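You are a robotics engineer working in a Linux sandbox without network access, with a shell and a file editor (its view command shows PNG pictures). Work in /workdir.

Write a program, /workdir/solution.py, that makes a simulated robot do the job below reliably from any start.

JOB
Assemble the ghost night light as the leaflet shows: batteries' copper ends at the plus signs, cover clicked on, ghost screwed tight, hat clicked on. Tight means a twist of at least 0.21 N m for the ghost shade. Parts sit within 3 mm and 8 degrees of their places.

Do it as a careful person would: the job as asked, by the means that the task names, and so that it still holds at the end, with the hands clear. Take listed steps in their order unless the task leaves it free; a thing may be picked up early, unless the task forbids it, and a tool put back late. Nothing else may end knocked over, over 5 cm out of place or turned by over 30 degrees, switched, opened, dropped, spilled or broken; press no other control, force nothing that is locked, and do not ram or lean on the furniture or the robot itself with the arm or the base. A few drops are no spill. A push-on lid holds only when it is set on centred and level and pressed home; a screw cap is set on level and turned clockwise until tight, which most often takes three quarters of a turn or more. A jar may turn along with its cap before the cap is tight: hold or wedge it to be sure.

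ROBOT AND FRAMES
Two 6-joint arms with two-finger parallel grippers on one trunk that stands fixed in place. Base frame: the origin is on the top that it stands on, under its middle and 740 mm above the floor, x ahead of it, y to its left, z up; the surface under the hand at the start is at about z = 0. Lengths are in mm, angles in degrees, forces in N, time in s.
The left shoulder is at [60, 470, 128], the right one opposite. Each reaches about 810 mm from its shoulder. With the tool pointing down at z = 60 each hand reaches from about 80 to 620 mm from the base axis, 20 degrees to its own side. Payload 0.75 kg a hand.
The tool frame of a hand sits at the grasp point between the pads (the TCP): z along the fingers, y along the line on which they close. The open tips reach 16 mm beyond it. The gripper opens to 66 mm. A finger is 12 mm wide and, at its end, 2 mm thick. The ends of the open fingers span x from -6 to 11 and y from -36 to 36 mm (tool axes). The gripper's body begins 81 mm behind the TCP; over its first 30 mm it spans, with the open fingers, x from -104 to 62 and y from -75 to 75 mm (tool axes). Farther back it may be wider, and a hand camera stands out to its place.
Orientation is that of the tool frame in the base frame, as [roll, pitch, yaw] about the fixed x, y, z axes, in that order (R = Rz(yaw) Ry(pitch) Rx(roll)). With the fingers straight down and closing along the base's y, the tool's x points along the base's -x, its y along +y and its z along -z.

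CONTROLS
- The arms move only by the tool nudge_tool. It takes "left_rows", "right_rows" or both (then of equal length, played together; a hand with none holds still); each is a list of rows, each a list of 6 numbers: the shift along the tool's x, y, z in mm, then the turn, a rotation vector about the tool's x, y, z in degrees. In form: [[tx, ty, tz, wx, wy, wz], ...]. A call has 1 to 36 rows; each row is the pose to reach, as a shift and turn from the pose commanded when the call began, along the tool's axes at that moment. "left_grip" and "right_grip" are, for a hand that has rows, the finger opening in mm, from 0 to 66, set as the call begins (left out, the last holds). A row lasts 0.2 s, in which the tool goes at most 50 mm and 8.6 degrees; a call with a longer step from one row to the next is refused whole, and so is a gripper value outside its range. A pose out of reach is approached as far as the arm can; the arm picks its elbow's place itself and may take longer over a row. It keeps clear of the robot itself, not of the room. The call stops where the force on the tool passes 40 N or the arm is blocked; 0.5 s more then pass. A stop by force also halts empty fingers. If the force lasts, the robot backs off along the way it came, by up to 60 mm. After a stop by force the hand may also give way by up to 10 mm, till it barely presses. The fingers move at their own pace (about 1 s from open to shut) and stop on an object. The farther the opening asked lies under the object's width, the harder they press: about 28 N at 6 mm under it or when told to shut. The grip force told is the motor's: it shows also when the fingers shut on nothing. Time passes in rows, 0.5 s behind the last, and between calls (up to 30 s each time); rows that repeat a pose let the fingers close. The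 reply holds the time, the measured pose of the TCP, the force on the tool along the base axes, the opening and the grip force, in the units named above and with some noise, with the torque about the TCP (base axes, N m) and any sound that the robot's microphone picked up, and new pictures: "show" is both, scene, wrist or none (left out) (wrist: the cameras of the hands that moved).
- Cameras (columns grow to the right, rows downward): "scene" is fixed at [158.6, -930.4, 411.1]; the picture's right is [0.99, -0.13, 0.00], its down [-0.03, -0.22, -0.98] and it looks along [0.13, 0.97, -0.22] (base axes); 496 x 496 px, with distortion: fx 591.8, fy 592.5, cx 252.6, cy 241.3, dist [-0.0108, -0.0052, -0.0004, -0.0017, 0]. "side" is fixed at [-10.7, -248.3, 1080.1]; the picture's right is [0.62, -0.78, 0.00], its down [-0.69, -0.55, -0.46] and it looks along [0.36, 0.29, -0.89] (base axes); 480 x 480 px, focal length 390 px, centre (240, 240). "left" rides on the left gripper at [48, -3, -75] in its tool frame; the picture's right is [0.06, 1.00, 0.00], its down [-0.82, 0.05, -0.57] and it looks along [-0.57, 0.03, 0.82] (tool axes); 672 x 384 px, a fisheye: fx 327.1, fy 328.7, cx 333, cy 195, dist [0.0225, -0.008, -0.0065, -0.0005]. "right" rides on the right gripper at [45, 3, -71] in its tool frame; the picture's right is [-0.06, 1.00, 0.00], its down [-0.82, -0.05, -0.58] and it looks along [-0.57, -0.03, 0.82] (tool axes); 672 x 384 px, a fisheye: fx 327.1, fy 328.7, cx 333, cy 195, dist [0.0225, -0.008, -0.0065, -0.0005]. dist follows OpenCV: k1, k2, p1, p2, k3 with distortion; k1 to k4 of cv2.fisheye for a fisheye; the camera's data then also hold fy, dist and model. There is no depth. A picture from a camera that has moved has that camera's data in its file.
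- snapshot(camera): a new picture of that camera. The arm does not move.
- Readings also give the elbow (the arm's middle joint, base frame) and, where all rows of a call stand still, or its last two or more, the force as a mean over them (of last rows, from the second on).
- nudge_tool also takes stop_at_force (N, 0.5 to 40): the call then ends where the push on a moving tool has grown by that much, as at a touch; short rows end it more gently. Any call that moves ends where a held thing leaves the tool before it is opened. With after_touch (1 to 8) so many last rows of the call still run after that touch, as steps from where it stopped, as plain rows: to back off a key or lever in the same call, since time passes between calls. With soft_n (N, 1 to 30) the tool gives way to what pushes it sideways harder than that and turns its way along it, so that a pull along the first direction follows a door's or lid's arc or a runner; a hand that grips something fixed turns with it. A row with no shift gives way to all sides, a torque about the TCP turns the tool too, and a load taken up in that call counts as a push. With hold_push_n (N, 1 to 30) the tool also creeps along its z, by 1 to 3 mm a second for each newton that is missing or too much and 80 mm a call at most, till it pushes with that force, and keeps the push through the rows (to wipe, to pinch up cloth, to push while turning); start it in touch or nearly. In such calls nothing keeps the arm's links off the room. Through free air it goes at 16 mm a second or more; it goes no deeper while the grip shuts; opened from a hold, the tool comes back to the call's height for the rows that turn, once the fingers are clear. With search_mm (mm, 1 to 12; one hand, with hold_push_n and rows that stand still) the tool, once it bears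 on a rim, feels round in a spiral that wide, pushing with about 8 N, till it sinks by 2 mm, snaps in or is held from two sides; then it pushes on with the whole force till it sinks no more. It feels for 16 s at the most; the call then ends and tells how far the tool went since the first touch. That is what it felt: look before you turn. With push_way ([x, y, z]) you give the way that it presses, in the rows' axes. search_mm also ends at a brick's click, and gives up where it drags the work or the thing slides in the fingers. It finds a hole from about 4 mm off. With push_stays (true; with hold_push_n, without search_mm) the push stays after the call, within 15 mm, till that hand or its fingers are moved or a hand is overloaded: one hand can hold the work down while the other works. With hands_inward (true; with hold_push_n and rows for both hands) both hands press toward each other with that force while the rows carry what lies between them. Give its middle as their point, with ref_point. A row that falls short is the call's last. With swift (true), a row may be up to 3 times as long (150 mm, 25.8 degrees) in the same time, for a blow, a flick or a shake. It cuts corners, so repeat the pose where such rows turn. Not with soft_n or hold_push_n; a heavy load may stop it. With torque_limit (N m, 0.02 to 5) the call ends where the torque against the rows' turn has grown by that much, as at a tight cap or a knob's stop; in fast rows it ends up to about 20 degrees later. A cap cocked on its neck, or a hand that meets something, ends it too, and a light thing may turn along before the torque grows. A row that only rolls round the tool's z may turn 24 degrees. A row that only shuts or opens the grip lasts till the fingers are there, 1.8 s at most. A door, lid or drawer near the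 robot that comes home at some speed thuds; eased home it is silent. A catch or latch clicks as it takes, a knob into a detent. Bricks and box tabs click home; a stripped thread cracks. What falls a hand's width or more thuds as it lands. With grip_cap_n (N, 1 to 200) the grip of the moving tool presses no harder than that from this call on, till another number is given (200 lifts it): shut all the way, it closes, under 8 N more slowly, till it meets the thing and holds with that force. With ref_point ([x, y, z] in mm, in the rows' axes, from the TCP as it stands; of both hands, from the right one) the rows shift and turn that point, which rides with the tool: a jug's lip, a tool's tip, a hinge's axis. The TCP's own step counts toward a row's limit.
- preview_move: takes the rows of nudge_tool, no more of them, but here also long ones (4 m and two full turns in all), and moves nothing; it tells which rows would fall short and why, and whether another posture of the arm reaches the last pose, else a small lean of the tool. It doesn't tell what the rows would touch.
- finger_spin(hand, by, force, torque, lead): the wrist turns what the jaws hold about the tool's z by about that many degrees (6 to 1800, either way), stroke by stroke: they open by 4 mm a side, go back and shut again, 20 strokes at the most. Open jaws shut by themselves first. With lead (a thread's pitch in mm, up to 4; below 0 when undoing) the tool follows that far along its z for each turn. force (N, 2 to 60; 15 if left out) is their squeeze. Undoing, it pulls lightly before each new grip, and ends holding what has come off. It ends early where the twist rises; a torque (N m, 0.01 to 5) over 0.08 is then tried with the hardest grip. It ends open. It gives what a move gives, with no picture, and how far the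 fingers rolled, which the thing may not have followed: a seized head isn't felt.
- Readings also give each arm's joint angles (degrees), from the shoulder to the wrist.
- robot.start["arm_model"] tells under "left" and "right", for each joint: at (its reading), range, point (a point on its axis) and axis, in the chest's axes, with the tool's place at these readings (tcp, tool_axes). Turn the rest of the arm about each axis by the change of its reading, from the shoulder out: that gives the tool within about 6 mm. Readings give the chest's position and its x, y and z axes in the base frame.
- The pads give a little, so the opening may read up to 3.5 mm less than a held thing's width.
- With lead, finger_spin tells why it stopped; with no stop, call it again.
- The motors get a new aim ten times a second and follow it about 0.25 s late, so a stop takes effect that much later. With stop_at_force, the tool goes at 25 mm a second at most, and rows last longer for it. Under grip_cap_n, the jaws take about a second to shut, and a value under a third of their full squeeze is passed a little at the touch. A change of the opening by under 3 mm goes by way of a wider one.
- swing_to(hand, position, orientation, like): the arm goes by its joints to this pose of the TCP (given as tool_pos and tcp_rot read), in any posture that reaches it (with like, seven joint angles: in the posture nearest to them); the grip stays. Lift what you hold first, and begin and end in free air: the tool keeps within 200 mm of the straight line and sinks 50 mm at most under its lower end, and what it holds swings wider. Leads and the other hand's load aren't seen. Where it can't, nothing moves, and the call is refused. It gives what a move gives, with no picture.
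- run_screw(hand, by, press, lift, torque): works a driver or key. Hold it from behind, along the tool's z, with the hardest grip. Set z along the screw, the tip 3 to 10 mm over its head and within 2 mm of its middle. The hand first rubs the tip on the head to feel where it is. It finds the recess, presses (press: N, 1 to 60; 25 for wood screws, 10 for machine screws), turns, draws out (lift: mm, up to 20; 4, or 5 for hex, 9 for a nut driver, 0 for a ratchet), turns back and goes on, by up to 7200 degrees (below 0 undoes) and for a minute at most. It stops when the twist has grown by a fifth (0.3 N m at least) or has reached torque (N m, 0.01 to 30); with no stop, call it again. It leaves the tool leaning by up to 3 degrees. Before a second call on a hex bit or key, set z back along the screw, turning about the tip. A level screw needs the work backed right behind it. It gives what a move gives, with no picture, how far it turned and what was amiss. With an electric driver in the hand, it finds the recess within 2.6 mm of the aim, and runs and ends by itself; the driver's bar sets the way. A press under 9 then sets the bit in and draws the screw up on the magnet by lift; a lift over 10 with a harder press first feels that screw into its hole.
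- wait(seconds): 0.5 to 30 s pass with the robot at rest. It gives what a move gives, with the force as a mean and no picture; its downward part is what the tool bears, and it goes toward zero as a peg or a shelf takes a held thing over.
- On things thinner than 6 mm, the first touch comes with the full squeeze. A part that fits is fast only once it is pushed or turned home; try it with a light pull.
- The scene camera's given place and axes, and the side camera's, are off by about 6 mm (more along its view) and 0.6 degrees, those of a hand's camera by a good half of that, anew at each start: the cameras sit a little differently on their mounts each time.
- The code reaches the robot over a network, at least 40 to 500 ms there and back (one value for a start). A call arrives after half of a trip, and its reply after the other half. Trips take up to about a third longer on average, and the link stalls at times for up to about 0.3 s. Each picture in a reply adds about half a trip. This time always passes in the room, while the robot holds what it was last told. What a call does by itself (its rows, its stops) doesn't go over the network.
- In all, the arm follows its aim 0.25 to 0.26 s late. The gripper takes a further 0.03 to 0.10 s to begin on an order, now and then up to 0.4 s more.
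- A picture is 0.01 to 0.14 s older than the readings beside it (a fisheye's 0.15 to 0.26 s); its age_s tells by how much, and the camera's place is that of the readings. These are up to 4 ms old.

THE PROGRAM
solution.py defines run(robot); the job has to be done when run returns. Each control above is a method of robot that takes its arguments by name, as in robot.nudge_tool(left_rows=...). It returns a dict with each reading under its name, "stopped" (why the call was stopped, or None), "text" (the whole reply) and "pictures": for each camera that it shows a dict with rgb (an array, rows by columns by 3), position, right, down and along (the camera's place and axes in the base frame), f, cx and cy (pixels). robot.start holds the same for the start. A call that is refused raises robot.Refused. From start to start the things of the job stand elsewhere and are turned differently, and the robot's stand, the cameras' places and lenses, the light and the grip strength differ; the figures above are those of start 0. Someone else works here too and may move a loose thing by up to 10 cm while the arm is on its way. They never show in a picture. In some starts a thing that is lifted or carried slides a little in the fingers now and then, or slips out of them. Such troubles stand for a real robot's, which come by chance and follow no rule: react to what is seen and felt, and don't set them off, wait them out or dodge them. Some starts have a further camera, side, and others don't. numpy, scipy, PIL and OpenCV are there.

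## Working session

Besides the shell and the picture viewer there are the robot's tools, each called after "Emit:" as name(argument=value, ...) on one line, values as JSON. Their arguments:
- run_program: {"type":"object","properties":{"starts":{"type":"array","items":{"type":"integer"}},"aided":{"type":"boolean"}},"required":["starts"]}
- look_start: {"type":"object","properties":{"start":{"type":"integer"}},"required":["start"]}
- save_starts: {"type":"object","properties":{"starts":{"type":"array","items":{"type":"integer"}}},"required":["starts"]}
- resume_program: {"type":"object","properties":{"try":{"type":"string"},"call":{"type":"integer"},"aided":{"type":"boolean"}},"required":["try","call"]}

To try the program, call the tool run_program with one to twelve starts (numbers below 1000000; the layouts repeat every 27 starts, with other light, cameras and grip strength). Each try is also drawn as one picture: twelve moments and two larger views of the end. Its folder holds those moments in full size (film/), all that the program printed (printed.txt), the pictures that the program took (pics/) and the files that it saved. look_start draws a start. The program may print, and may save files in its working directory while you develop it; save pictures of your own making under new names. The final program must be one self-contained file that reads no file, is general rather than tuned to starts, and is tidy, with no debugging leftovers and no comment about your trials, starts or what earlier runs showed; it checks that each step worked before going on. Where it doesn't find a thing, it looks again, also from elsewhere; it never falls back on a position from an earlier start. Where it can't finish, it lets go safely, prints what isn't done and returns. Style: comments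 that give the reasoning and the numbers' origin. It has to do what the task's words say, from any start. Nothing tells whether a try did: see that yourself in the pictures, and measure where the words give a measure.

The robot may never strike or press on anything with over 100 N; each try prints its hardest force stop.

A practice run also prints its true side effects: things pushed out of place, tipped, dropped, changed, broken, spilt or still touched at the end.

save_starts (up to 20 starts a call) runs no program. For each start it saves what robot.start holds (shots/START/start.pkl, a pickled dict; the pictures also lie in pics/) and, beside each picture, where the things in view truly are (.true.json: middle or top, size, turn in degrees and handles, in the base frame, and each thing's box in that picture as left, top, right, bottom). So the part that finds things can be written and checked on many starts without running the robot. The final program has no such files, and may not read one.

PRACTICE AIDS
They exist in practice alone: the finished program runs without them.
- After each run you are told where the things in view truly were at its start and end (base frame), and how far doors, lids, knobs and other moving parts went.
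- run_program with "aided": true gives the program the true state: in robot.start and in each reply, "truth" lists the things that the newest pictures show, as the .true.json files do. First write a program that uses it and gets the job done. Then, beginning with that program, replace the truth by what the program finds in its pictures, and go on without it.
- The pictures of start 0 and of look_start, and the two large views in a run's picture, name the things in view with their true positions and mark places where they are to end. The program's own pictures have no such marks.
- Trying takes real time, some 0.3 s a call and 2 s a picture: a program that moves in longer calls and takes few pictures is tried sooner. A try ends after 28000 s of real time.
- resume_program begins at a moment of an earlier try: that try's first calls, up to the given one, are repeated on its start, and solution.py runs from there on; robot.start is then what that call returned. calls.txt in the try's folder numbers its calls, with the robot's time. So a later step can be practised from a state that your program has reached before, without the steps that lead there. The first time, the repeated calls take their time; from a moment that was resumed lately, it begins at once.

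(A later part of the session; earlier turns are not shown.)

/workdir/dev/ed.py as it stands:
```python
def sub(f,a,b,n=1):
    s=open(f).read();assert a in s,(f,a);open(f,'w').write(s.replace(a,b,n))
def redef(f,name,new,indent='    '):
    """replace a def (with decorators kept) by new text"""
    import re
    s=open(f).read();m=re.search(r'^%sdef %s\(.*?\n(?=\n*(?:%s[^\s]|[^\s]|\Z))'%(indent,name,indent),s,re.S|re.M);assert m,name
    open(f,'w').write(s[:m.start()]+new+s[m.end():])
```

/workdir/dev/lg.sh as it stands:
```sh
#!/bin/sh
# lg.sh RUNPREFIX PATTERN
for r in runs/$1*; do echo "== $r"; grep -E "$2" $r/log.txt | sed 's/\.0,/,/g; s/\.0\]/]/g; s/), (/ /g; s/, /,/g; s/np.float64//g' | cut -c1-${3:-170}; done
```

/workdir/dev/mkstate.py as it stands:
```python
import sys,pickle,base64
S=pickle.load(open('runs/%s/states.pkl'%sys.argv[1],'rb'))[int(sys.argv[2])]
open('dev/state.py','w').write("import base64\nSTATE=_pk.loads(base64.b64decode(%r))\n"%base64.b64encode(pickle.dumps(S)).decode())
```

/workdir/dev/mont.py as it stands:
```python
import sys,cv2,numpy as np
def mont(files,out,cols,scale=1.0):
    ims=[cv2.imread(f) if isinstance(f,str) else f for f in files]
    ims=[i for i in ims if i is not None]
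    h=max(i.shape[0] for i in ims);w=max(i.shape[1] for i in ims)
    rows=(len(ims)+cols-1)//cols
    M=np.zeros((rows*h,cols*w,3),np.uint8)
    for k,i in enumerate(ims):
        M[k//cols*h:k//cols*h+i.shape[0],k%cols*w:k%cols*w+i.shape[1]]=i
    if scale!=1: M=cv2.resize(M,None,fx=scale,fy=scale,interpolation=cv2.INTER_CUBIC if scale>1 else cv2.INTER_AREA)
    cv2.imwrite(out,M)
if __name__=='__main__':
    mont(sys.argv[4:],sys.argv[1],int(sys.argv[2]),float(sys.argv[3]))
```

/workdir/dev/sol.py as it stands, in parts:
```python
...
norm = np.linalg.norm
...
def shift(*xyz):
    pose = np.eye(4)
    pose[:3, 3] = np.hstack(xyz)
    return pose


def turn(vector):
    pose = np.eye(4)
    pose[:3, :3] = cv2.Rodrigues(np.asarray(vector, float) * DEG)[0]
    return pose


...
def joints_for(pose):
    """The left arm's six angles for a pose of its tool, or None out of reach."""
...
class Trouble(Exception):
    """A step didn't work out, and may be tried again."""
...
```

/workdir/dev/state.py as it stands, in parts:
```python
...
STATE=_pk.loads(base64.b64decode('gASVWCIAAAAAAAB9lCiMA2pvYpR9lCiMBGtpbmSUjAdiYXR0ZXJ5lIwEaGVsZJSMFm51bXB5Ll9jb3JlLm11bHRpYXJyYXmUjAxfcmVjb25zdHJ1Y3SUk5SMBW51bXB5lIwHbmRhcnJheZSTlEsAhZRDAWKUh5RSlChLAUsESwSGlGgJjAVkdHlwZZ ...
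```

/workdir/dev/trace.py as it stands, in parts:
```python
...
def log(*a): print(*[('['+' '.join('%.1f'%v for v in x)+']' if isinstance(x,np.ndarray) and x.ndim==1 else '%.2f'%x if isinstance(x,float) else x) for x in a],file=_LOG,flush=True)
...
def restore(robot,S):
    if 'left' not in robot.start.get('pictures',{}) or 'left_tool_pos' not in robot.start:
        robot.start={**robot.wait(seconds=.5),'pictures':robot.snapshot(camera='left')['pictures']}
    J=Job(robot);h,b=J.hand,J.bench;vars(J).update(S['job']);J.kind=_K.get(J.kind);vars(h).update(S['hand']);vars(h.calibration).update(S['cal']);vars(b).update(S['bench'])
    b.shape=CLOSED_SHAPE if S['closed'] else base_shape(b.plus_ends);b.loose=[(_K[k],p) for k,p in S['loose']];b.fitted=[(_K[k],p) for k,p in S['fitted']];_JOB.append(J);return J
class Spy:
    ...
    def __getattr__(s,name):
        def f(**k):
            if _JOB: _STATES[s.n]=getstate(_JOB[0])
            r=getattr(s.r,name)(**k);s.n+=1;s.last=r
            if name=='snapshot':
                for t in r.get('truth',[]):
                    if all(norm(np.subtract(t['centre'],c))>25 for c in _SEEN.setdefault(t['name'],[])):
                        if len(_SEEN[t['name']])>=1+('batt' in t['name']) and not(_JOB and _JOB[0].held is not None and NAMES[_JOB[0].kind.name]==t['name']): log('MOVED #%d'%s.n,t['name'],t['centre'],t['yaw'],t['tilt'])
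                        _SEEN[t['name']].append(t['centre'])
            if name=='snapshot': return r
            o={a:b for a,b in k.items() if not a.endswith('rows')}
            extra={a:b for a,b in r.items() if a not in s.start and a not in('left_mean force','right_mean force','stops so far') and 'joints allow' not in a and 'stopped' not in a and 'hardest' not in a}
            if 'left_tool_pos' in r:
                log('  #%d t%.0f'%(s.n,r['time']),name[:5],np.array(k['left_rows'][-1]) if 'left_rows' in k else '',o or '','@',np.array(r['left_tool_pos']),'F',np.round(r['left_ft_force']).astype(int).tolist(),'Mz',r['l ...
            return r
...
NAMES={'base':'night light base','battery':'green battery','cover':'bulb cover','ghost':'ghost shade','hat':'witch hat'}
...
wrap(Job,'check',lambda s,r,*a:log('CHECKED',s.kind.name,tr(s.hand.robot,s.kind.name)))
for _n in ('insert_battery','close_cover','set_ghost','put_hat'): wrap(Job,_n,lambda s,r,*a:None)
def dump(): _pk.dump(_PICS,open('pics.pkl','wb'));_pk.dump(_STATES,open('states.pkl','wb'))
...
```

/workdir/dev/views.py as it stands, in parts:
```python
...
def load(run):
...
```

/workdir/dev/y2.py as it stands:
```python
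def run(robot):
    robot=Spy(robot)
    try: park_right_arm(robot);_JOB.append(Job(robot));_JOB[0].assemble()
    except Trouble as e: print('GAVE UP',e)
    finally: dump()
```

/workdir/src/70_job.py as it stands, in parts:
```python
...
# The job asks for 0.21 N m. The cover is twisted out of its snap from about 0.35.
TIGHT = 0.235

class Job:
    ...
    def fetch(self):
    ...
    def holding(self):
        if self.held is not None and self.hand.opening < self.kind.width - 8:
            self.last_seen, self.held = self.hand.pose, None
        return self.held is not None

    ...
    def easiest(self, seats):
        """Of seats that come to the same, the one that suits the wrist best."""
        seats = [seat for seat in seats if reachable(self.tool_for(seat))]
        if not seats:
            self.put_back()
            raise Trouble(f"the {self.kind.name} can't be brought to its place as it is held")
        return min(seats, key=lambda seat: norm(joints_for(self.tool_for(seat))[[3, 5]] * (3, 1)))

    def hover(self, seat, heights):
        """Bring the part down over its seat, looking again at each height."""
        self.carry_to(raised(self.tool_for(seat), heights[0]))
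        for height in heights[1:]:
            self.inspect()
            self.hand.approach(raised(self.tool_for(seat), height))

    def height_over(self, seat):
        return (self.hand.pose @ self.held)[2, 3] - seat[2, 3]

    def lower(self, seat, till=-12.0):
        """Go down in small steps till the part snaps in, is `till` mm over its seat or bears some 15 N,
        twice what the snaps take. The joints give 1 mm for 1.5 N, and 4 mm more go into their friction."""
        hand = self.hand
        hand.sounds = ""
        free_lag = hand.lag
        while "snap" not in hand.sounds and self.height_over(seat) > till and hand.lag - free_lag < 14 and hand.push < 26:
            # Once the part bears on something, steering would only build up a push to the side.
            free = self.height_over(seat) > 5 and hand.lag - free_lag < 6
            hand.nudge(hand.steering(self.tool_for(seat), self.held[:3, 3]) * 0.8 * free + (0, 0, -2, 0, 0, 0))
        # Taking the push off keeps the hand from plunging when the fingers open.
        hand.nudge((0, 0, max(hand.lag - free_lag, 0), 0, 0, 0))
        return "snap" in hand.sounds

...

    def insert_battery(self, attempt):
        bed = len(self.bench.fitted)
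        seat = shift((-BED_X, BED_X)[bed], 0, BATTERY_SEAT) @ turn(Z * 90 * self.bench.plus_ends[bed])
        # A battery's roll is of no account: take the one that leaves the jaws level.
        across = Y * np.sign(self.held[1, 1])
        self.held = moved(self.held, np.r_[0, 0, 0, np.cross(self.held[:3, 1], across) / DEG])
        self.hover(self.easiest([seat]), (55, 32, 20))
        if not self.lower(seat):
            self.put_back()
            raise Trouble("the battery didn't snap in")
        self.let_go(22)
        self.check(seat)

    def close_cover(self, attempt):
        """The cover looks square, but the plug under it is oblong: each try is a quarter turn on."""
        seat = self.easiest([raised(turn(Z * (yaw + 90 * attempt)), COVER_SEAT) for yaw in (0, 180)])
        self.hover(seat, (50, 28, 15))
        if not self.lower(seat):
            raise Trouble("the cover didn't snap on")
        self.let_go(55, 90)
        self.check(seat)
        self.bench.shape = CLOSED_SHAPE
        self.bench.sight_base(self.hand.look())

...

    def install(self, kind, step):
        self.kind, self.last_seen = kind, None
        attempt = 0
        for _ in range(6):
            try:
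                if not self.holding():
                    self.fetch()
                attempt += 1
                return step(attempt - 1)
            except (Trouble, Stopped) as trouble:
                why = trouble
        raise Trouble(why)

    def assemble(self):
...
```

```bash
cd /workdir && cat > /tmp/e.py <<'E'
from ed import *
J='src/70_job.py'
sub(J,'TIGHT = 0.235','TIGHT = 0.265')
sub(J,'hand.lag - free_lag < 14','hand.lag - free_lag < 12')
sub(J,'max(hand.lag - free_lag, 0), 0, 0, 0))','max(hand.lag - free_lag - 3, 0), 0, 0, 0))')
for n in ('insert_battery','close_cover','set_ghost','put_hat'): sub(J,n+'(self, attempt)',n+'(self)')
sub(J,'(yaw + 90 * attempt)','yaw')
sub(J,'''        if not self.lower(seat):
            raise Trouble("the cover didn't snap on")''','''        if not self.lower(seat):
            if self.height_over(seat) > 3:
                self.held = self.held @ turn(Z * 90)
            raise Trouble("the cover didn't snap on")''')
sub(J,'''        self.hover(self.easiest([seat]), (55, 32, 20))
        if not self.lower(seat):''','''        # The bed's slanting contacts take it from 5 mm toward plus to 3 mm toward minus.
        aim = self.easiest([seat @ shift(X)])
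        self.hover(aim, (55, 32, 20))
        if not self.lower(aim):''')
redef(J,'install','''    def install(self, kind, step):
        self.kind, self.last_seen = kind, None
        for _ in range(8):
            try:
                if not self.holding():
                    self.fetch()
                return step()
            except (Trouble, Stopped) as trouble:
                why = trouble
                if "no loose" in str(why):
                    break
        raise Trouble(why)
''')
sub('dev/trace.py',"and not(_JOB and","and norm(np.subtract(t['centre'],_SEEN.get(NAMES['base'],[[0,0,0]])[0])[:2])>20 and t['name']!='leaflet' and not(_JOB and")
E
./py /tmp/e.py; dev/build.sh dev/trace.py dev/y2.py
```

```text
(no output)
```

Emit:
run_program(starts=[1,2,4,6,8,9,10,11,12,13], aided=true)

```text
start 1: the program ran to its end; ended at 563 s after 429 calls; force stops 1, the hardest at 40 N; side effects: nl base is still touched; nl cell1 is still touched; picture: runs/026_start1/film.png
truly, at the start (base frame, mm): green battery middle [167.0, 162.0, 7.0], turned -120.0 degrees; green battery middle [251.0, 382.0, 7.0], turned 48.0 degrees; bulb cover middle [442.0, 400.0, 11.0], turned 24.0 degrees; ghost shade middle [474.0, -18.0, 48.0], turned -148.0 degrees; witch hat middle [351.0, 54.0, 23.0], turned -93.0 degrees; eyeball stopper middle [261.0, -359.0, 25.0], turned -90.0 degrees; potion stand middle [366.0, -297.0, 10.0], turned -90.0 degrees; pumpkin stopper middle [261.0, -315.0, 26.0], turned -90.0 degrees; leaflet middle [645.0, -297.0, 133.0], turned -90.0 degrees; oval potion bottle middle [261.0, -212.0, 35.0], turned -110.0 degrees; night light base middle [361.0, 183.0, 15.0], turned -90.0 degrees; round potion bottle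 middle [416.0, -132.0, 35.0], turned -70.0 degrees; six-sided potion bottle middle [261.0, -137.0, 35.0], turned -75.0 degrees; square potion bottle middle [341.0, -92.0, 35.0], turned -115.0 degrees; leaflet middle [651.0, 204.0, 133.0], turned -92.0 degrees
truly, at the end (base frame, mm): green battery middle [351.0, 182.0, 22.0], turned -92.0 degrees; green battery middle [381.0, 182.0, 25.0], turned -90.0 degrees; bulb cover middle [442.0, 400.0, 11.0], turned 24.0 degrees; ghost shade middle [474.0, -18.0, 48.0], turned -148.0 degrees; witch hat middle [351.0, 54.0, 23.0], turned -93.0 degrees; night light base middle [366.0, 182.0, 21.0], turned -90.0 degrees; eyeball stopper middle [261.0, -359.0, 25.0], turned -90.0 degrees; potion stand middle [366.0, -297.0, 10.0], turned -90.0 degrees; leaflet middle [651.0, 204.0, 133.0], turned -92.0 degrees; pumpkin stopper middle [261.0, -315.0, 26.0], turned -90.0 degrees; square potion bottle middle [341.0, -92.0, 35.0], turned -115.0 degrees; round potion bottle middle [416.0, -132.0, 35.0], turned -70.0 degrees; leaflet middle [645.0, -297.0, 133.0], turned -90.0 degrees; six-sided potion bottle middle [261.0, -137.0, 35.0], turned -75.0 degrees; oval potion bottle middle [261.0, -212.0, 35.0], turned -110.0 degrees
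GAVE UP stopped in row 2 (left hand): the force on the tool passed its limit at 40 N (the readings are from after the stop); the commanded pose is now the measured one

start 2: the program ran to its end; ended at 218 s after 146 calls; force stops 0; side effects: none; picture: runs/026_start2/film.png
truly, at the start (base frame, mm): green battery middle [288.0, 287.0, 13.0], turned -70.0 degrees; green battery middle [274.0, 100.0, 7.0], turned -17.0 degrees; bulb cover middle [310.0, 455.0, 11.0], turned 132.0 degrees; ghost shade middle [376.0, 38.0, 48.0], turned -135.0 degrees; witch hat middle [240.0, 4.0, 23.0], turned 8.0 degrees; eyeball stopper middle [261.0, -359.0, 25.0], turned -90.0 degrees; potion stand middle [366.0, -297.0, 10.0], turned -90.0 degrees; pumpkin stopper middle [261.0, -315.0, 26.0], turned -90.0 degrees; leaflet middle [645.0, -297.0, 133.0], turned -90.0 degrees; oval potion bottle middle [261.0, -212.0, 35.0], turned -110.0 degrees; round potion bottle middle [416.0, -132.0, 35.0], turned -70.0 degrees; six-sided potion bottle middle [261.0, -137.0, 35.0], turned -75.0 degrees; square potion bottle middle [341.0, -92.0, 35.0], turned -115.0 degrees; leaflet middle [594.0, 223.0, 133.0], turned -88.0 degrees
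truly, at the end (base frame, mm): green battery middle [376.0, 182.0, 17.0], turned -91.0 degrees; green battery middle [346.0, 182.0, 17.0], turned -90.0 degrees; bulb cover middle [334.0, 246.0, 30.0], turned 96.0 degrees; ghost shade middle [376.0, 38.0, 48.0], turned -135.0 degrees; witch hat middle [240.0, 4.0, 23.0], turned 8.0 degrees; eyeball stopper middle [261.0, -359.0, 25.0], turned -90.0 degrees; night light base middle [361.0, 182.0, 15.0], turned -90.0 degrees; square potion bottle middle [341.0, -92.0, 35.0], turned -115.0 degrees; potion stand middle [366.0, -297.0, 10.0], turned -90.0 degrees; six-sided potion bottle middle [261.0, -137.0, 35.0], turned -75.0 degrees; pumpkin stopper middle [261.0, -315.0, 26.0], turned -90.0 degrees; round potion bottle middle [416.0, -132.0, 35.0], turned -70.0 degrees; leaflet middle [645.0, -297.0, 133.0], turned -90.0 degrees; oval potion bottle middle [261.0, -212.0, 35.0], turned -110.0 degrees; leaflet middle [594.0, 223.0, 133.0], turned -88.0 degrees
GAVE UP no loose cover is to be seen

start 4: the program ran to its end; ended at 404 s after 236 calls; force stops 0; side effects: none; picture: runs/026_start4/film.png
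truly, at the start (base frame, mm): green battery middle [170.0, 170.0, 7.0], turned 1.0 degrees; green battery middle [270.0, 265.0, 7.0], turned -121.0 degrees; bulb cover middle [341.0, 335.0, 11.0], turned -11.0 degrees; ghost shade middle [417.0, 6.0, 48.0], turned -117.0 degrees; witch hat middle [198.0, 44.0, 23.0], turned 160.0 degrees; potion stand middle [316.0, -297.0, 10.0], turned -90.0 degrees; eyeball stopper middle [211.0, -359.0, 25.0], turned -90.0 degrees; leaflet middle [595.0, -297.0, 133.0], turned -90.0 degrees; pumpkin stopper middle [211.0, -315.0, 26.0], turned -90.0 degrees; night light base middle [311.0, 183.0, 15.0], turned -90.0 degrees; oval potion bottle middle [211.0, -212.0, 35.0], turned -110.0 degrees; round potion bottle middle [366.0, -132.0, 35.0], turned -70.0 degrees; leaflet middle [610.0, 275.0, 133.0], turned -88.0 degrees; six-sided potion bottle middle [211.0, -137.0, 35.0], turned -75.0 degrees; square potion bottle middle [291.0, -92.0, 35.0], turned -115.0 degrees
truly, at the end (base frame, mm): green battery middle [296.0, 183.0, 17.0], turned -89.0 degrees; green battery middle [326.0, 183.0, 17.0], turned -90.0 degrees; bulb cover middle [311.0, 183.0, 36.0], turned -90.0 degrees; ghost shade middle [311.0, 183.0, 82.0], turned -111.0 degrees; witch hat middle [311.0, 183.0, 146.0], turned -172.0 degrees; night light base middle [311.0, 183.0, 15.0], turned -90.0 degrees; potion stand middle [316.0, -297.0, 10.0], turned -90.0 degrees; eyeball stopper middle [211.0, -359.0, 25.0], turned -90.0 degrees; leaflet middle [595.0, -297.0, 133.0], turned -90.0 degrees; pumpkin stopper middle [211.0, -315.0, 26.0], turned -90.0 degrees; square potion bottle middle [291.0, -92.0, 35.0], turned -115.0 degrees; leaflet middle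 [610.0, 275.0, 133.0], turned -88.0 degrees; oval potion bottle middle [211.0, -212.0, 35.0], turned -110.0 degrees; round potion bottle middle [366.0, -132.0, 35.0], turned -70.0 degrees; six-sided potion bottle middle [211.0, -137.0, 35.0], turned -75.0 degrees

start 6: the program ran to its end; ended at 456 s after 305 calls; force stops 1, the hardest at 50 N; side effects: none; picture: runs/026_start6/film.png
truly, at the start (base frame, mm): green battery middle [299.0, 289.0, 14.0], turned 78.0 degrees; green battery middle [242.0, 203.0, 7.0], turned -1.0 degrees; bulb cover middle [389.0, 319.0, 11.0], turned -109.0 degrees; ghost shade middle [245.0, 16.0, 48.0], turned 85.0 degrees; witch hat middle [147.0, 92.0, 23.0], turned -157.0 degrees; eyeball stopper middle [261.0, -359.0, 25.0], turned -90.0 degrees; potion stand middle [366.0, -297.0, 10.0], turned -90.0 degrees; pumpkin stopper middle [261.0, -315.0, 26.0], turned -90.0 degrees; leaflet middle [645.0, -297.0, 133.0], turned -90.0 degrees; oval potion bottle middle [261.0, -212.0, 35.0], turned -110.0 degrees; leaflet middle [616.0, 286.0, 133.0], turned -97.0 degrees; night light base middle [361.0, 183.0, 15.0], turned -90.0 degrees; round potion bottle middle [416.0, -132.0, 35.0], turned -70.0 degrees; six-sided potion bottle middle [261.0, -137.0, 35.0], turned -75.0 degrees; square potion bottle middle [341.0, -92.0, 35.0], turned -115.0 degrees
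truly, at the end (base frame, mm): green battery middle [376.0, 183.0, 17.0], turned -91.0 degrees; green battery middle [346.0, 183.0, 17.0], turned -90.0 degrees; bulb cover middle [361.0, 183.0, 37.0], turned 89.0 degrees; ghost shade middle [361.0, 183.0, 83.0], turned 116.0 degrees; witch hat middle [361.0, 183.0, 147.0], turned -125.0 degrees; night light base middle [361.0, 183.0, 15.0], turned -91.0 degrees; eyeball stopper middle [261.0, -359.0, 25.0], turned -90.0 degrees; potion stand middle [366.0, -297.0, 10.0], turned -90.0 degrees; pumpkin stopper middle [261.0, -315.0, 26.0], turned -90.0 degrees; leaflet middle [616.0, 286.0, 133.0], turned -97.0 degrees; leaflet middle [645.0, -297.0, 133.0], turned -90.0 degrees; square potion bottle middle [341.0, -92.0, 35.0], turned -115.0 degrees; oval potion bottle middle [261.0, -212.0, 35.0], turned -110.0 degrees; round potion bottle middle [416.0, -132.0, 35.0], turned -70.0 degrees; six-sided potion bottle middle [261.0, -137.0, 35.0], turned -75.0 degrees

start 8: the program ran to its end; ended at 306 s after 195 calls; force stops 0; side effects: none; picture: runs/026_start8/film.png
truly, at the start (base frame, mm): green battery middle [370.0, 92.0, 7.0], turned 158.0 degrees; green battery middle [391.0, -13.0, 7.0], turned 31.0 degrees; bulb cover middle [435.0, 325.0, 11.0], turned 146.0 degrees; ghost shade middle [124.0, 161.0, 48.0], turned 78.0 degrees; witch hat middle [259.0, 107.0, 23.0], turned 133.0 degrees; eyeball stopper middle [261.0, -359.0, 25.0], turned -90.0 degrees; potion stand middle [366.0, -297.0, 10.0], turned -90.0 degrees; pumpkin stopper middle [261.0, -315.0, 26.0], turned -90.0 degrees; leaflet middle [645.0, -297.0, 133.0], turned -90.0 degrees; oval potion bottle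 middle [261.0, -212.0, 35.0], turned -110.0 degrees; round potion bottle middle [416.0, -132.0, 35.0], turned -70.0 degrees; six-sided potion bottle middle [261.0, -137.0, 35.0], turned -75.0 degrees; night light base middle [361.0, 183.0, 15.0], turned -90.0 degrees; square potion bottle middle [341.0, -92.0, 35.0], turned -115.0 degrees
truly, at the end (base frame, mm): green battery middle [346.0, 182.0, 17.0], turned -90.0 degrees; green battery middle [376.0, 182.0, 17.0], turned -90.0 degrees; bulb cover middle [361.0, 182.0, 36.0], turned -90.0 degrees; ghost shade middle [277.0, 196.0, 27.0], turned 160.0 degrees; witch hat middle [259.0, 107.0, 23.0], turned 133.0 degrees; eyeball stopper middle [261.0, -359.0, 25.0], turned -90.0 degrees; potion stand middle [366.0, -297.0, 10.0], turned -90.0 degrees; pumpkin stopper middle [261.0, -315.0, 26.0], turned -90.0 degrees; night light base middle [361.0, 182.0, 15.0], turned -90.0 degrees; leaflet middle [645.0, -297.0, 133.0], turned -90.0 degrees; oval potion bottle middle [261.0, -212.0, 35.0], turned -110.0 degrees; round potion bottle middle [416.0, -132.0, 35.0], turned -70.0 degrees; six-sided potion bottle middle [261.0, -137.0, 35.0], turned -75.0 degrees; square potion bottle middle [341.0, -92.0, 35.0], turned -115.0 degrees; leaflet middle [659.0, 144.0, 133.0], turned -93.0 degrees
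GAVE UP no loose ghost is to be seen

start 9: the program ran to its end; ended at 241 s after 178 calls; force stops 0; side effects: none; picture: runs/026_start9/film.png
truly, at the start (base frame, mm): green battery middle [149.0, 31.0, 7.0], turned -82.0 degrees; green battery middle [413.0, 51.0, 7.0], turned 72.0 degrees; bulb cover middle [380.0, 339.0, 11.0], turned -84.0 degrees; ghost shade middle [187.0, 293.0, 48.0], turned -2.0 degrees; witch hat middle [260.0, 25.0, 23.0], turned -132.0 degrees; eyeball stopper middle [261.0, -359.0, 25.0], turned -90.0 degrees; potion stand middle [366.0, -297.0, 10.0], turned -90.0 degrees; pumpkin stopper middle [261.0, -315.0, 26.0], turned -90.0 degrees; leaflet middle [645.0, -297.0, 133.0], turned -90.0 degrees; oval potion bottle middle [261.0, -212.0, 35.0], turned -110.0 degrees; night light base middle [361.0, 183.0, 15.0], turned -90.0 degrees; round potion bottle middle [416.0, -132.0, 35.0], turned -70.0 degrees; six-sided potion bottle middle [261.0, -137.0, 35.0], turned -75.0 degrees; square potion bottle middle [341.0, -92.0, 35.0], turned -115.0 degrees
truly, at the end (base frame, mm): green battery middle [377.0, 183.0, 16.0], turned -90.0 degrees; green battery middle [347.0, 183.0, 17.0], turned -90.0 degrees; bulb cover middle [362.0, 183.0, 36.0], turned -90.0 degrees; ghost shade middle [187.0, 293.0, 48.0], turned -2.0 degrees; witch hat middle [260.0, 25.0, 23.0], turned -132.0 degrees; eyeball stopper middle [261.0, -359.0, 25.0], turned -90.0 degrees; potion stand middle [366.0, -297.0, 10.0], turned -90.0 degrees; pumpkin stopper middle [261.0, -315.0, 26.0], turned -90.0 degrees; night light base middle [362.0, 183.0, 15.0], turned -90.0 degrees; leaflet middle [645.0, -297.0, 133.0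], turned -90.0 degrees; oval potion bottle middle [261.0, -212.0, 35.0], turned -110.0 degrees; round potion bottle middle [416.0, -132.0, 35.0], turned -70.0 degrees; six-sided potion bottle middle [261.0, -137.0, 35.0], turned -75.0 degrees; square potion bottle middle [341.0, -92.0, 35.0], turned -115.0 degrees
GAVE UP stopped in row 4 (left hand): the arm was blocked (upper arm on something outside); the commanded pose is now the measured one

start 10: the program ran to its end; ended at 527 s after 292 calls; force stops 0; side effects: none; picture: runs/026_start10/film.png
truly, at the start (base frame, mm): green battery middle [187.0, 131.0, 7.0], turned 36.0 degrees; green battery middle [264.0, 7.0, 7.0], turned 119.0 degrees; bulb cover middle [326.0, 381.0, 11.0], turned 29.0 degrees; ghost shade middle [372.0, 30.0, 48.0], turned 146.0 degrees; witch hat middle [189.0, 9.0, 23.0], turned -74.0 degrees; potion stand middle [316.0, -297.0, 10.0], turned -90.0 degrees; eyeball stopper middle [211.0, -359.0, 25.0], turned -90.0 degrees; leaflet middle [595.0, -297.0, 133.0], turned -90.0 degrees; pumpkin stopper middle [211.0, -315.0, 26.0], turned -90.0 degrees; night light base middle [311.0, 183.0, 15.0], turned -90.0 degrees; oval potion bottle middle [211.0, -212.0, 35.0], turned -110.0 degrees; round potion bottle middle [366.0, -132.0, 35.0], turned -70.0 degrees; leaflet middle [604.0, 286.0, 133.0], turned -84.0 degrees; six-sided potion bottle middle [211.0, -137.0, 35.0], turned -75.0 degrees; square potion bottle middle [291.0, -92.0, 35.0], turned -115.0 degrees
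truly, at the end (base frame, mm): green battery middle [297.0, 183.0, 17.0], turned -90.0 degrees; green battery middle [327.0, 183.0, 16.0], turned -90.0 degrees; bulb cover middle [312.0, 183.0, 36.0], turned -90.0 degrees; ghost shade middle [312.0, 183.0, 82.0], turned 156.0 degrees; witch hat middle [312.0, 183.0, 146.0], turned -46.0 degrees; night light base middle [312.0, 183.0, 15.0], turned -90.0 degrees; potion stand middle [316.0, -297.0, 10.0], turned -90.0 degrees; eyeball stopper middle [211.0, -359.0, 25.0], turned -90.0 degrees; leaflet middle [595.0, -297.0, 133.0], turned -90.0 degrees; pumpkin stopper middle [211.0, -315.0, 26.0], turned -90.0 degrees; leaflet middle [604.0, 286.0, 133.0], turned -84.0 degrees; square potion bottle middle [291.0, -92.0, 35.0], turned -115.0 degrees; oval potion bottle middle [211.0, -212.0, 35.0], turned -110.0 degrees; round potion bottle middle [366.0, -132.0, 35.0], turned -70.0 degrees; six-sided potion bottle middle [211.0, -137.0, 35.0], turned -75.0 degrees

start 11: the program ran to its end; ended at 156 s after 101 calls; force stops 6, the hardest at 40 N; side effects: none; picture: runs/026_start11/film.png
truly, at the start (base frame, mm): green battery middle [183.0, 328.0, 7.0], turned 144.0 degrees; green battery middle [381.0, 294.0, 7.0], turned 39.0 degrees; bulb cover middle [470.0, 205.0, 11.0], turned -173.0 degrees; ghost shade middle [222.0, 187.0, 48.0], turned 55.0 degrees; witch hat middle [305.0, 52.0, 23.0], turned 9.0 degrees; eyeball stopper middle [261.0, -359.0, 25.0], turned -90.0 degrees; potion stand middle [366.0, -297.0, 10.0], turned -90.0 degrees; pumpkin stopper middle [261.0, -315.0, 26.0], turned -90.0 degrees; leaflet middle [645.0, -297.0, 133.0], turned -90.0 degrees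; oval potion bottle middle [261.0, -212.0, 35.0], turned -110.0 degrees; round potion bottle middle [416.0, -132.0, 35.0], turned -70.0 degrees; six-sided potion bottle middle [261.0, -137.0, 35.0], turned -75.0 degrees; night light base middle [361.0, 183.0, 15.0], turned -90.0 degrees; square potion bottle middle [341.0, -92.0, 35.0], turned -115.0 degrees
truly, at the end (base frame, mm): green battery middle [183.0, 328.0, 7.0], turned 144.0 degrees; green battery middle [345.0, 184.0, 17.0], turned -91.0 degrees; bulb cover middle [470.0, 205.0, 11.0], turned -173.0 degrees; ghost shade middle [222.0, 187.0, 48.0], turned 55.0 degrees; witch hat middle [305.0, 52.0, 23.0], turned 9.0 degrees; eyeball stopper middle [261.0, -359.0, 25.0], turned -90.0 degrees; potion stand middle [366.0, -297.0, 10.0], turned -90.0 degrees; pumpkin stopper middle [261.0, -315.0, 26.0], turned -90.0 degrees; night light base middle [360.0, 184.0, 15.0], turned -90.0 degrees; leaflet middle [645.0, -297.0, 133.0], turned -90.0 degrees; oval potion bottle middle [261.0, -212.0, 35.0], turned -110.0 degrees; round potion bottle middle [416.0, -132.0, 35.0], turned -70.0 degrees; six-sided potion bottle middle [261.0, -137.0, 35.0], turned -75.0 degrees; square potion bottle middle [341.0, -92.0, 35.0], turned -115.0 degrees; leaflet middle [636.0, 150.0, 133.0], turned -91.0 degrees
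GAVE UP stopped in row 3 (left hand): the arm was blocked (upper arm on something outside); the commanded pose is now the measured one

start 12: the program ran to its end; ended at 606 s after 316 calls; force stops 0; side effects: none; picture: runs/026_start12/film.png
truly, at the start (base frame, mm): green battery middle [239.0, 31.0, 7.0], turned -166.0 degrees; green battery middle [246.0, 113.0, 7.0], turned -125.0 degrees; bulb cover middle [441.0, 382.0, 11.0], turned -129.0 degrees; ghost shade middle [512.0, 90.0, 48.0], turned 16.0 degrees; witch hat middle [410.0, 47.0, 23.0], turned 91.0 degrees; night light base middle [361.0, 183.0, 15.0], turned -90.0 degrees; eyeball stopper middle [261.0, -360.0, 25.0], turned -90.0 degrees; pumpkin stopper middle [261.0, -315.0, 26.0], turned -90.0 degrees; potion stand middle [366.0, -297.0, 10.0], turned -90.0 degrees; leaflet middle [670.0, 212.0, 133.0], turned -88.0 degrees; leaflet middle [645.0, -297.0, 133.0], turned -90.0 degrees; square potion bottle middle [341.0, -92.0, 35.0], turned -115.0 degrees
truly, at the end (base frame, mm): green battery middle [345.0, 184.0, 16.0], turned -91.0 degrees; green battery middle [375.0, 184.0, 16.0], turned -91.0 degrees; bulb cover middle [360.0, 184.0, 36.0], turned 90.0 degrees; ghost shade middle [360.0, 184.0, 82.0], turned 22.0 degrees; witch hat middle [360.0, 184.0, 146.0], turned 135.0 degrees; night light base middle [360.0, 184.0, 15.0], turned -90.0 degrees; eyeball stopper middle [261.0, -360.0, 25.0], turned -90.0 degrees; leaflet middle [670.0, 212.0, 133.0], turned -88.0 degrees; square potion bottle middle [341.0, -92.0, 35.0], turned -115.0 degrees; pumpkin stopper middle [261.0, -315.0, 26.0], turned -90.0 degrees; potion stand middle [366.0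, -297.0, 10.0], turned -90.0 degrees; round potion bottle middle [416.0, -132.0, 35.0], turned -70.0 degrees; six-sided potion bottle middle [261.0, -137.0, 35.0], turned -75.0 degrees; leaflet middle [645.0, -297.0, 133.0], turned -90.0 degrees

start 13: the program ran to its end; ended at 388 s after 269 calls; force stops 0; side effects: none; picture: runs/026_start13/film.png
truly, at the start (base frame, mm): green battery middle [234.0, 242.0, 7.0], turned -179.0 degrees; green battery middle [228.0, 149.0, 7.0], turned -34.0 degrees; bulb cover middle [367.0, 335.0, 12.0], turned -113.0 degrees; ghost shade middle [316.0, -14.0, 48.0], turned -125.0 degrees; witch hat middle [215.0, 53.0, 23.0], turned -50.0 degrees; eyeball stopper middle [261.0, -359.0, 25.0], turned -90.0 degrees; potion stand middle [366.0, -297.0, 10.0], turned -90.0 degrees; pumpkin stopper middle [261.0, -315.0, 26.0], turned -90.0 degrees; leaflet middle [645.0, -297.0, 133.0], turned -90.0 degrees; oval potion bottle middle [261.0, -212.0, 35.0], turned -110.0 degrees; round potion bottle middle [416.0, -132.0, 35.0], turned -70.0 degrees; six-sided potion bottle middle [261.0, -137.0, 35.0], turned -75.0 degrees; square potion bottle middle [341.0, -92.0, 35.0], turned -115.0 degrees; night light base middle [361.0, 183.0, 15.0], turned -90.0 degrees; leaflet middle [670.0, 292.0, 133.0], turned -87.0 degrees
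truly, at the end (base frame, mm): green battery middle [346.0, 183.0, 17.0], turned -91.0 degrees; green battery middle [376.0, 183.0, 17.0], turned -91.0 degrees; bulb cover middle [360.0, 183.0, 36.0], turned -90.0 degrees; ghost shade middle [360.0, 183.0, 82.0], turned -90.0 degrees; witch hat middle [360.0, 183.0, 146.0], turned -20.0 degrees; night light base middle [360.0, 183.0, 15.0], turned -90.0 degrees; eyeball stopper middle [261.0, -359.0, 25.0], turned -90.0 degrees; potion stand middle [366.0, -297.0, 10.0], turned -90.0 degrees; pumpkin stopper middle [261.0, -315.0, 26.0], turned -90.0 degrees; leaflet middle [645.0, -297.0, 133.0], turned -90.0 degrees; square potion bottle middle [341.0, -92.0, 35.0], turned -115.0 degrees; oval potion bottle middle [261.0, -212.0, 35.0], turned -110.0 degrees; leaflet middle [670.0, 292.0, 133.0], turned -87.0 degrees; round potion bottle middle [416.0, -132.0, 35.0], turned -70.0 degrees; six-sided potion bottle middle [261.0, -137.0, 35.0], turned -75.0 degrees
```

```bash
cd /workdir && dev/lg.sh 026 'TROUBLE|LOCATE|FAIL|MOVED|pop' 130
```

```text
== runs/026_start1
spot 27 BATTERY [-1.5 3.1 0.0 -0.0 -0.0 -0.2] z 16.50 m 0.29 s 0.92 FAIL
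TROUBLE in check the battery doesn't sit in its place
LOCATE battery [369.8 183.4 8.8 0.3 0.3 -90.6]
TROUBLE in insert_battery the battery didn't snap in
LOCATE battery [336.9 183.0 8.8 -0.3 -0.3 -87.6]
TROUBLE in insert_battery stopped in row 8 (left hand): the held thing left the tool; the commanded pose is now the measured one
MOVED #185 green battery [389,173,29] -79.00 107
LOCATE battery [361.3 164.9 8.1 0.2 0.3 -77.9]
MOVED #209 night light base [384,181,51] -90.00 20
TROUBLE in insert_battery the battery didn't snap in
LOCATE battery [364.5 162.2 8.9 -0.7 -1.0 -77.2]
TROUBLE in insert_battery the battery didn't snap in
LOCATE battery [394.1 167.6 8.7 -1.0 -1.3 -78.2]
TROUBLE in insert_battery the battery didn't snap in
MOVED #336 green battery [354,161,28] -76.00 43
LOCATE battery [356.4 158.1 8.0 -0.2 -0.2 -75.1]
TROUBLE in insert_battery the battery didn't snap in
LOCATE battery [390.5 166.6 8.7 -0.8 -1.1 -75.1]
TROUBLE in lower stopped in row 2 (left hand): the force on the tool passed its limit at 40 N (the readings are from after the sto
== runs/026_start10
TROUBLE in close_cover the cover didn't snap on
TROUBLE in close_cover the cover didn't snap on
== runs/026_start11
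TROUBLE in fetch stopped in row 4 (left hand): the arm was blocked (upper arm on something outside); the commanded pose is now the
LOCATE battery [192.7 325.8 5.1 0.1 -0.0 144.3]
TROUBLE in fetch stopped in row 4 (left hand): the arm was blocked (upper arm on something outside); the commanded pose is now the
LOCATE battery [191.5 328.2 4.7 -5.9 1.6 142.9]
TROUBLE in fetch stopped in row 4 (left hand): the arm was blocked (upper arm on something outside); the commanded pose is now the
LOCATE battery [193.2 325.7 4.8 1.1 -0.3 144]
TROUBLE in fetch stopped in row 4 (left hand): the arm was blocked (upper arm on something outside); the commanded pose is now the
LOCATE battery [192.5 326.2 4.9 1.4 -0.4 143.6]
TROUBLE in fetch stopped in row 3 (left hand): the arm was blocked (upper arm on something outside); the commanded pose is now the
LOCATE battery [193.2 326.1 6.3 -1.8 0.5 144.5]
TROUBLE in fetch stopped in row 3 (left hand): the arm was blocked (upper arm on something outside); the commanded pose is now the
LOCATE battery [193.6 326.3 6.4 -2.2 0.6 144.3]
TROUBLE in fetch stopped in row 3 (left hand): the arm was blocked (upper arm on something outside); the commanded pose is now the
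LOCATE battery [193.8 326.2 6.4 -2.5 0.7 143.9]
TROUBLE in fetch stopped in row 3 (left hand): the arm was blocked (upper arm on something outside); the commanded pose is now the
== runs/026_start12
TROUBLE in close_cover the cover didn't snap on
TROUBLE in set_ghost the ghost didn't go over the neck
TROUBLE in fetch the fingers missed the hat
LOCATE hat [412.7 39.7 -3.2 0.8 0.4 0]
TROUBLE in put_hat the hat didn't snap on
== runs/026_start13
TROUBLE in close_cover the cover didn't snap on
== runs/026_start2
TROUBLE in close_cover stopped in row 19 (left hand): the held thing left the tool; the commanded pose is now the measured one
MOVED #122 bulb cover [334,246,30] 96.00 35
TROUBLE in locate no loose cover is to be seen
== runs/026_start4
== runs/026_start6
spot 23 BATTERY [0.1 0.7 0.6 0.0 0.0 -0.4] z 14.29 m 0.57 s 1.00 FAIL
TROUBLE in fetch the battery isn't where it was
LOCATE battery [304.4 280.9 7.2 1.0 -1.2 77.8]
MOVED #77 bulb cover [444,371,11] -111.00 0
TROUBLE in insert_battery stopped in row 3 (left hand): the force on the tool passed its limit at 50 N (the readings are from afte
spot 35 COVER [-3.7 -20.2 11.0 -3.1 -1.3 5.3] z 9.19 m 0.09 s 0.87 FAIL
TROUBLE in fetch the cover isn't where it was
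LOCATE cover [452.8 361.7 -2.9 0.5 0.8 68.2]
TROUBLE in close_cover the cover didn't snap on
TROUBLE in close_cover the cover didn't snap on
  #271 t408 nudge [0.0 0.0 0.5 -0.0 -0.0 45] {'torque_limit': 0.265} @ [364.4 187.7 91] F [-2,2,-2] Mz 0.00 g 52.80 stopped in row
twist True (45,1.25,0.265) ['pop'] [([361,183,37],89,1 [360,183,83],115,1)]
spot 60 GHOST [1.3 0.2 0.0 -0.0 0.0 -5.4] z 34.05 m 0.58 s 1.00 FAIL
== runs/026_start8
TROUBLE in set_ghost stopped in row 14 (left hand): the held thing left the tool; the commanded pose is now the measured one
MOVED #153 ghost shade [239,173,48] 108.00 0
LOCATE ghost [244.2 170.8 0.4 0.1 -0.3 -11.8]
TROUBLE in set_ghost stopped in row 10 (left hand): the held thing left the tool; the commanded pose is now the measured one
MOVED #171 ghost shade [277,196,27] 160.00 95
TROUBLE in locate no loose ghost is to be seen
== runs/026_start9
MOVED #28 green battery [335,31,7] -170.00 71
spot 13 BATTERY [-0.0 -0.0 -0.0 -0.0 0.0 -0] z 7.20 m 0.00 s 1.00 FAIL
TROUBLE in fetch the battery isn't where it was
LOCATE battery [338.0 22.6 6.2 0.6 0.1 -171.4]
TROUBLE in fetch stopped in row 10 (left hand): the arm was blocked (upper arm on something outside); the commanded pose is now th
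LOCATE ghost [190.7 288.8 1.0 0.0 -0.1 -2.6]
TROUBLE in fetch stopped in row 4 (left hand): the arm was blocked (upper arm on something outside); the commanded pose is now the
LOCATE ghost [193.1 289.6 0.9 0.2 -0.0 -0.8]
TROUBLE in fetch stopped in row 4 (left hand): the arm was blocked (upper arm on something outside); the commanded pose is now the
LOCATE ghost [190.0 288.6 1.0 0.1 -0.0 -3.1]
TROUBLE in fetch stopped in row 2 (left hand): the arm was blocked (upper arm on something outside); the commanded pose is now the
LOCATE ghost [189.8 288.7 0.9 0.2 0.0 -3.1]
TROUBLE in fetch stopped in row 4 (left hand): the arm was blocked (upper arm on something outside); the commanded pose is now the
LOCATE ghost [189.8 288.5 1.0 0.2 0.0 -3.1]
TROUBLE in fetch stopped in row 4 (left hand): the arm was blocked (upper arm on something outside); the commanded pose is now the
LOCATE ghost [190.1 288.5 0.5 0.2 0.1 -2.6]
TROUBLE in fetch stopped in row 4 (left hand): the arm was blocked (upper arm on something outside); the commanded pose is now the
LOCATE ghost [190.1 288.5 0.6 0.1 0.0 -3]
TROUBLE in fetch stopped in row 4 (left hand): the arm was blocked (upper arm on something outside); the commanded pose is now the
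```

```bash
cd /workdir && cat > /tmp/a.py <<'E'
from t import *
import re
for run in ('026_start9','026_start11'):
    S=pickle.load(open('runs/%s/states.pkl'%run,'rb'))
    for l in open('runs/%s/log.txt'%run):
        if 'upper arm' in l and l.startswith('  #'):
            n=int(l.split()[0][1:])
            if n in S: print(run,n,S[n]['hand']['aim'][:3,3].round(),joints_for(S[n]['hand']['aim']).round())
A=[]
for f in glob.glob('runs/02[16]*/states.pkl'):
    for s in pickle.load(open(f,'rb')).values():
        j=joints_for(s['hand']['aim'])
        if j is not None and '_start9' not in f and 'start11' not in f:A.append(j)
A=np.array(A)
for a in range(-20,100,10):
    m=(A[:,0]>=a)&(A[:,0]<a+10)
    if m.any(): print(a,A[m,1].min().round())
E
./py /tmp/a.py; ls runs/026_start11/film | tail -4
```

```text
026_start9 143 [203. 288. 177.] [ 53. -22. 122.  -2.  82.   2.]
026_start9 144 [222. 335. 249.] [ 55. -16. 107. -17. 110. -35.]
026_start9 146 [257. 369. 205.] [  39.  -25.  120.  -13.   88. -111.]
026_start9 148 [255. 366. 205.] [  39.  -25.  120.  -12.   88. -100.]
026_start9 149 [222. 335. 249.] [ 55. -16. 107. -17. 110. -35.]
026_start9 151 [258. 373. 201.] [  37.  -26.  121.  -12.   86. -116.]
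026_start9 153 [254. 368. 200.] [ 37. -26. 121. -10.  86. -99.]
026_start9 154 [251. 369. 205.] [ 38. -25. 120. -11.  89. -90.]
026_start9 156 [260. 385. 208.] [  31.  -33.  124.   -9.   81. -136.]
026_start9 158 [263. 382. 196.] [  31.  -29.  124.   -8.   80. -134.]
026_start9 159 [262. 389. 199.] [  31.  -29.  124.  -10.   83. -126.]
026_start9 161 [260. 385. 208.] [  31.  -33.  124.   -9.   81. -136.]
026_start9 163 [261. 383. 197.] [  31.  -29.  124.   -8.   82. -124.]
026_start9 164 [262. 389. 201.] [  31.  -29.  123.  -10.   83. -118.]
026_start9 166 [260. 385. 208.] [  31.  -33.  124.   -9.   81. -136.]
026_start9 168 [261. 382. 197.] [  31.  -29.  124.   -8.   81. -124.]
026_start9 169 [261. 388. 200.] [  31.  -29.  124.   -9.   83. -119.]
026_start9 171 [260. 385. 208.] [  31.  -33.  124.   -9.   81. -136.]
026_start9 173 [260. 381. 196.] [  31.  -29.  124.   -7.   81. -122.]
026_start9 174 [260. 386. 200.] [  31.  -29.  124.   -9.   83. -116.]
026_start9 176 [264. 383. 197.] [  31.  -29.  124.   -8.   81. -136.]
026_start11 58 [203. 343.  90.] [ 38. -24. 141.   4.  65.   3.]
026_start11 59 [204. 342. 133.] [ 38. -24. 133.   4.  78.   4.]
026_start11 61 [238. 366. 184.] [ 33. -26. 124.  -3.  86. -90.]
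026_start11 63 [239. 369. 186.] [ 33. -26. 124.  -4.  87. -81.]
026_start11 64 [238. 373. 194.] [ 34. -26. 122.  -5.  89. -76.]
026_start11 66 [254. 376. 191.] [  31.  -27.  123.   -6.   84. -129.]
026_start11 68 [311. 235. 227.] [  47.   -6.   98.   -7.   84. -130.]
026_start11 74 [196. 350. 141.] [ 27. -24. 132.  13.  84.  -9.]
026_start11 76 [195. 345.  87.] [ 39. -24. 142.   4.  67.   9.]
026_start11 77 [197. 344. 123.] [ 39. -24. 134.   3.  78.  10.]
026_start11 79 [225. 360. 179.] [ 35. -25. 124.  -2.  88. -63.]
026_start11 81 [225. 362. 185.] [ 35. -25. 123.  -2.  90. -57.]
026_start11 82 [227. 366. 193.] [ 36. -25. 122.  -4.  92. -54.]
026_start11 84 [249. 374. 189.] [  32.  -27.  123.   -5.   85. -120.]
026_start11 86 [251. 377. 188.] [  32.  -27.  124.   -6.   85. -111.]
026_start11 87 [251. 381. 192.] [  32.  -27.  123.   -7.   86. -105.]
026_start11 89 [256. 379. 191.] [  31.  -27.  123.   -7.   84. -131.]
026_start11 91 [256. 382. 189.] [  31.  -27.  124.   -8.   84. -121.]
026_start11 92 [255. 386. 193.] [  32.  -27.  123.   -9.   85. -113.]
026_start11 94 [257. 378. 190.] [  31.  -27.  124.   -6.   83. -134.]
026_start11 96 [257. 382. 189.] [  31.  -27.  124.   -7.   83. -124.]
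026_start11 97 [256. 384. 194.] [  31.  -27.  123.   -8.   85. -116.]
026_start11 99 [257. 380. 190.] [  31.  -27.  124.   -6.   83. -134.]
-10 -14.0
0 -37.0
10 -21.0
20 -20.0
30 -14.0
40 -24.0
50 -20.0
60 -14.0
70 -20.0
80 -9.0
08_108s.png
09_122s.png
10_140s.png
11_156s.png
```

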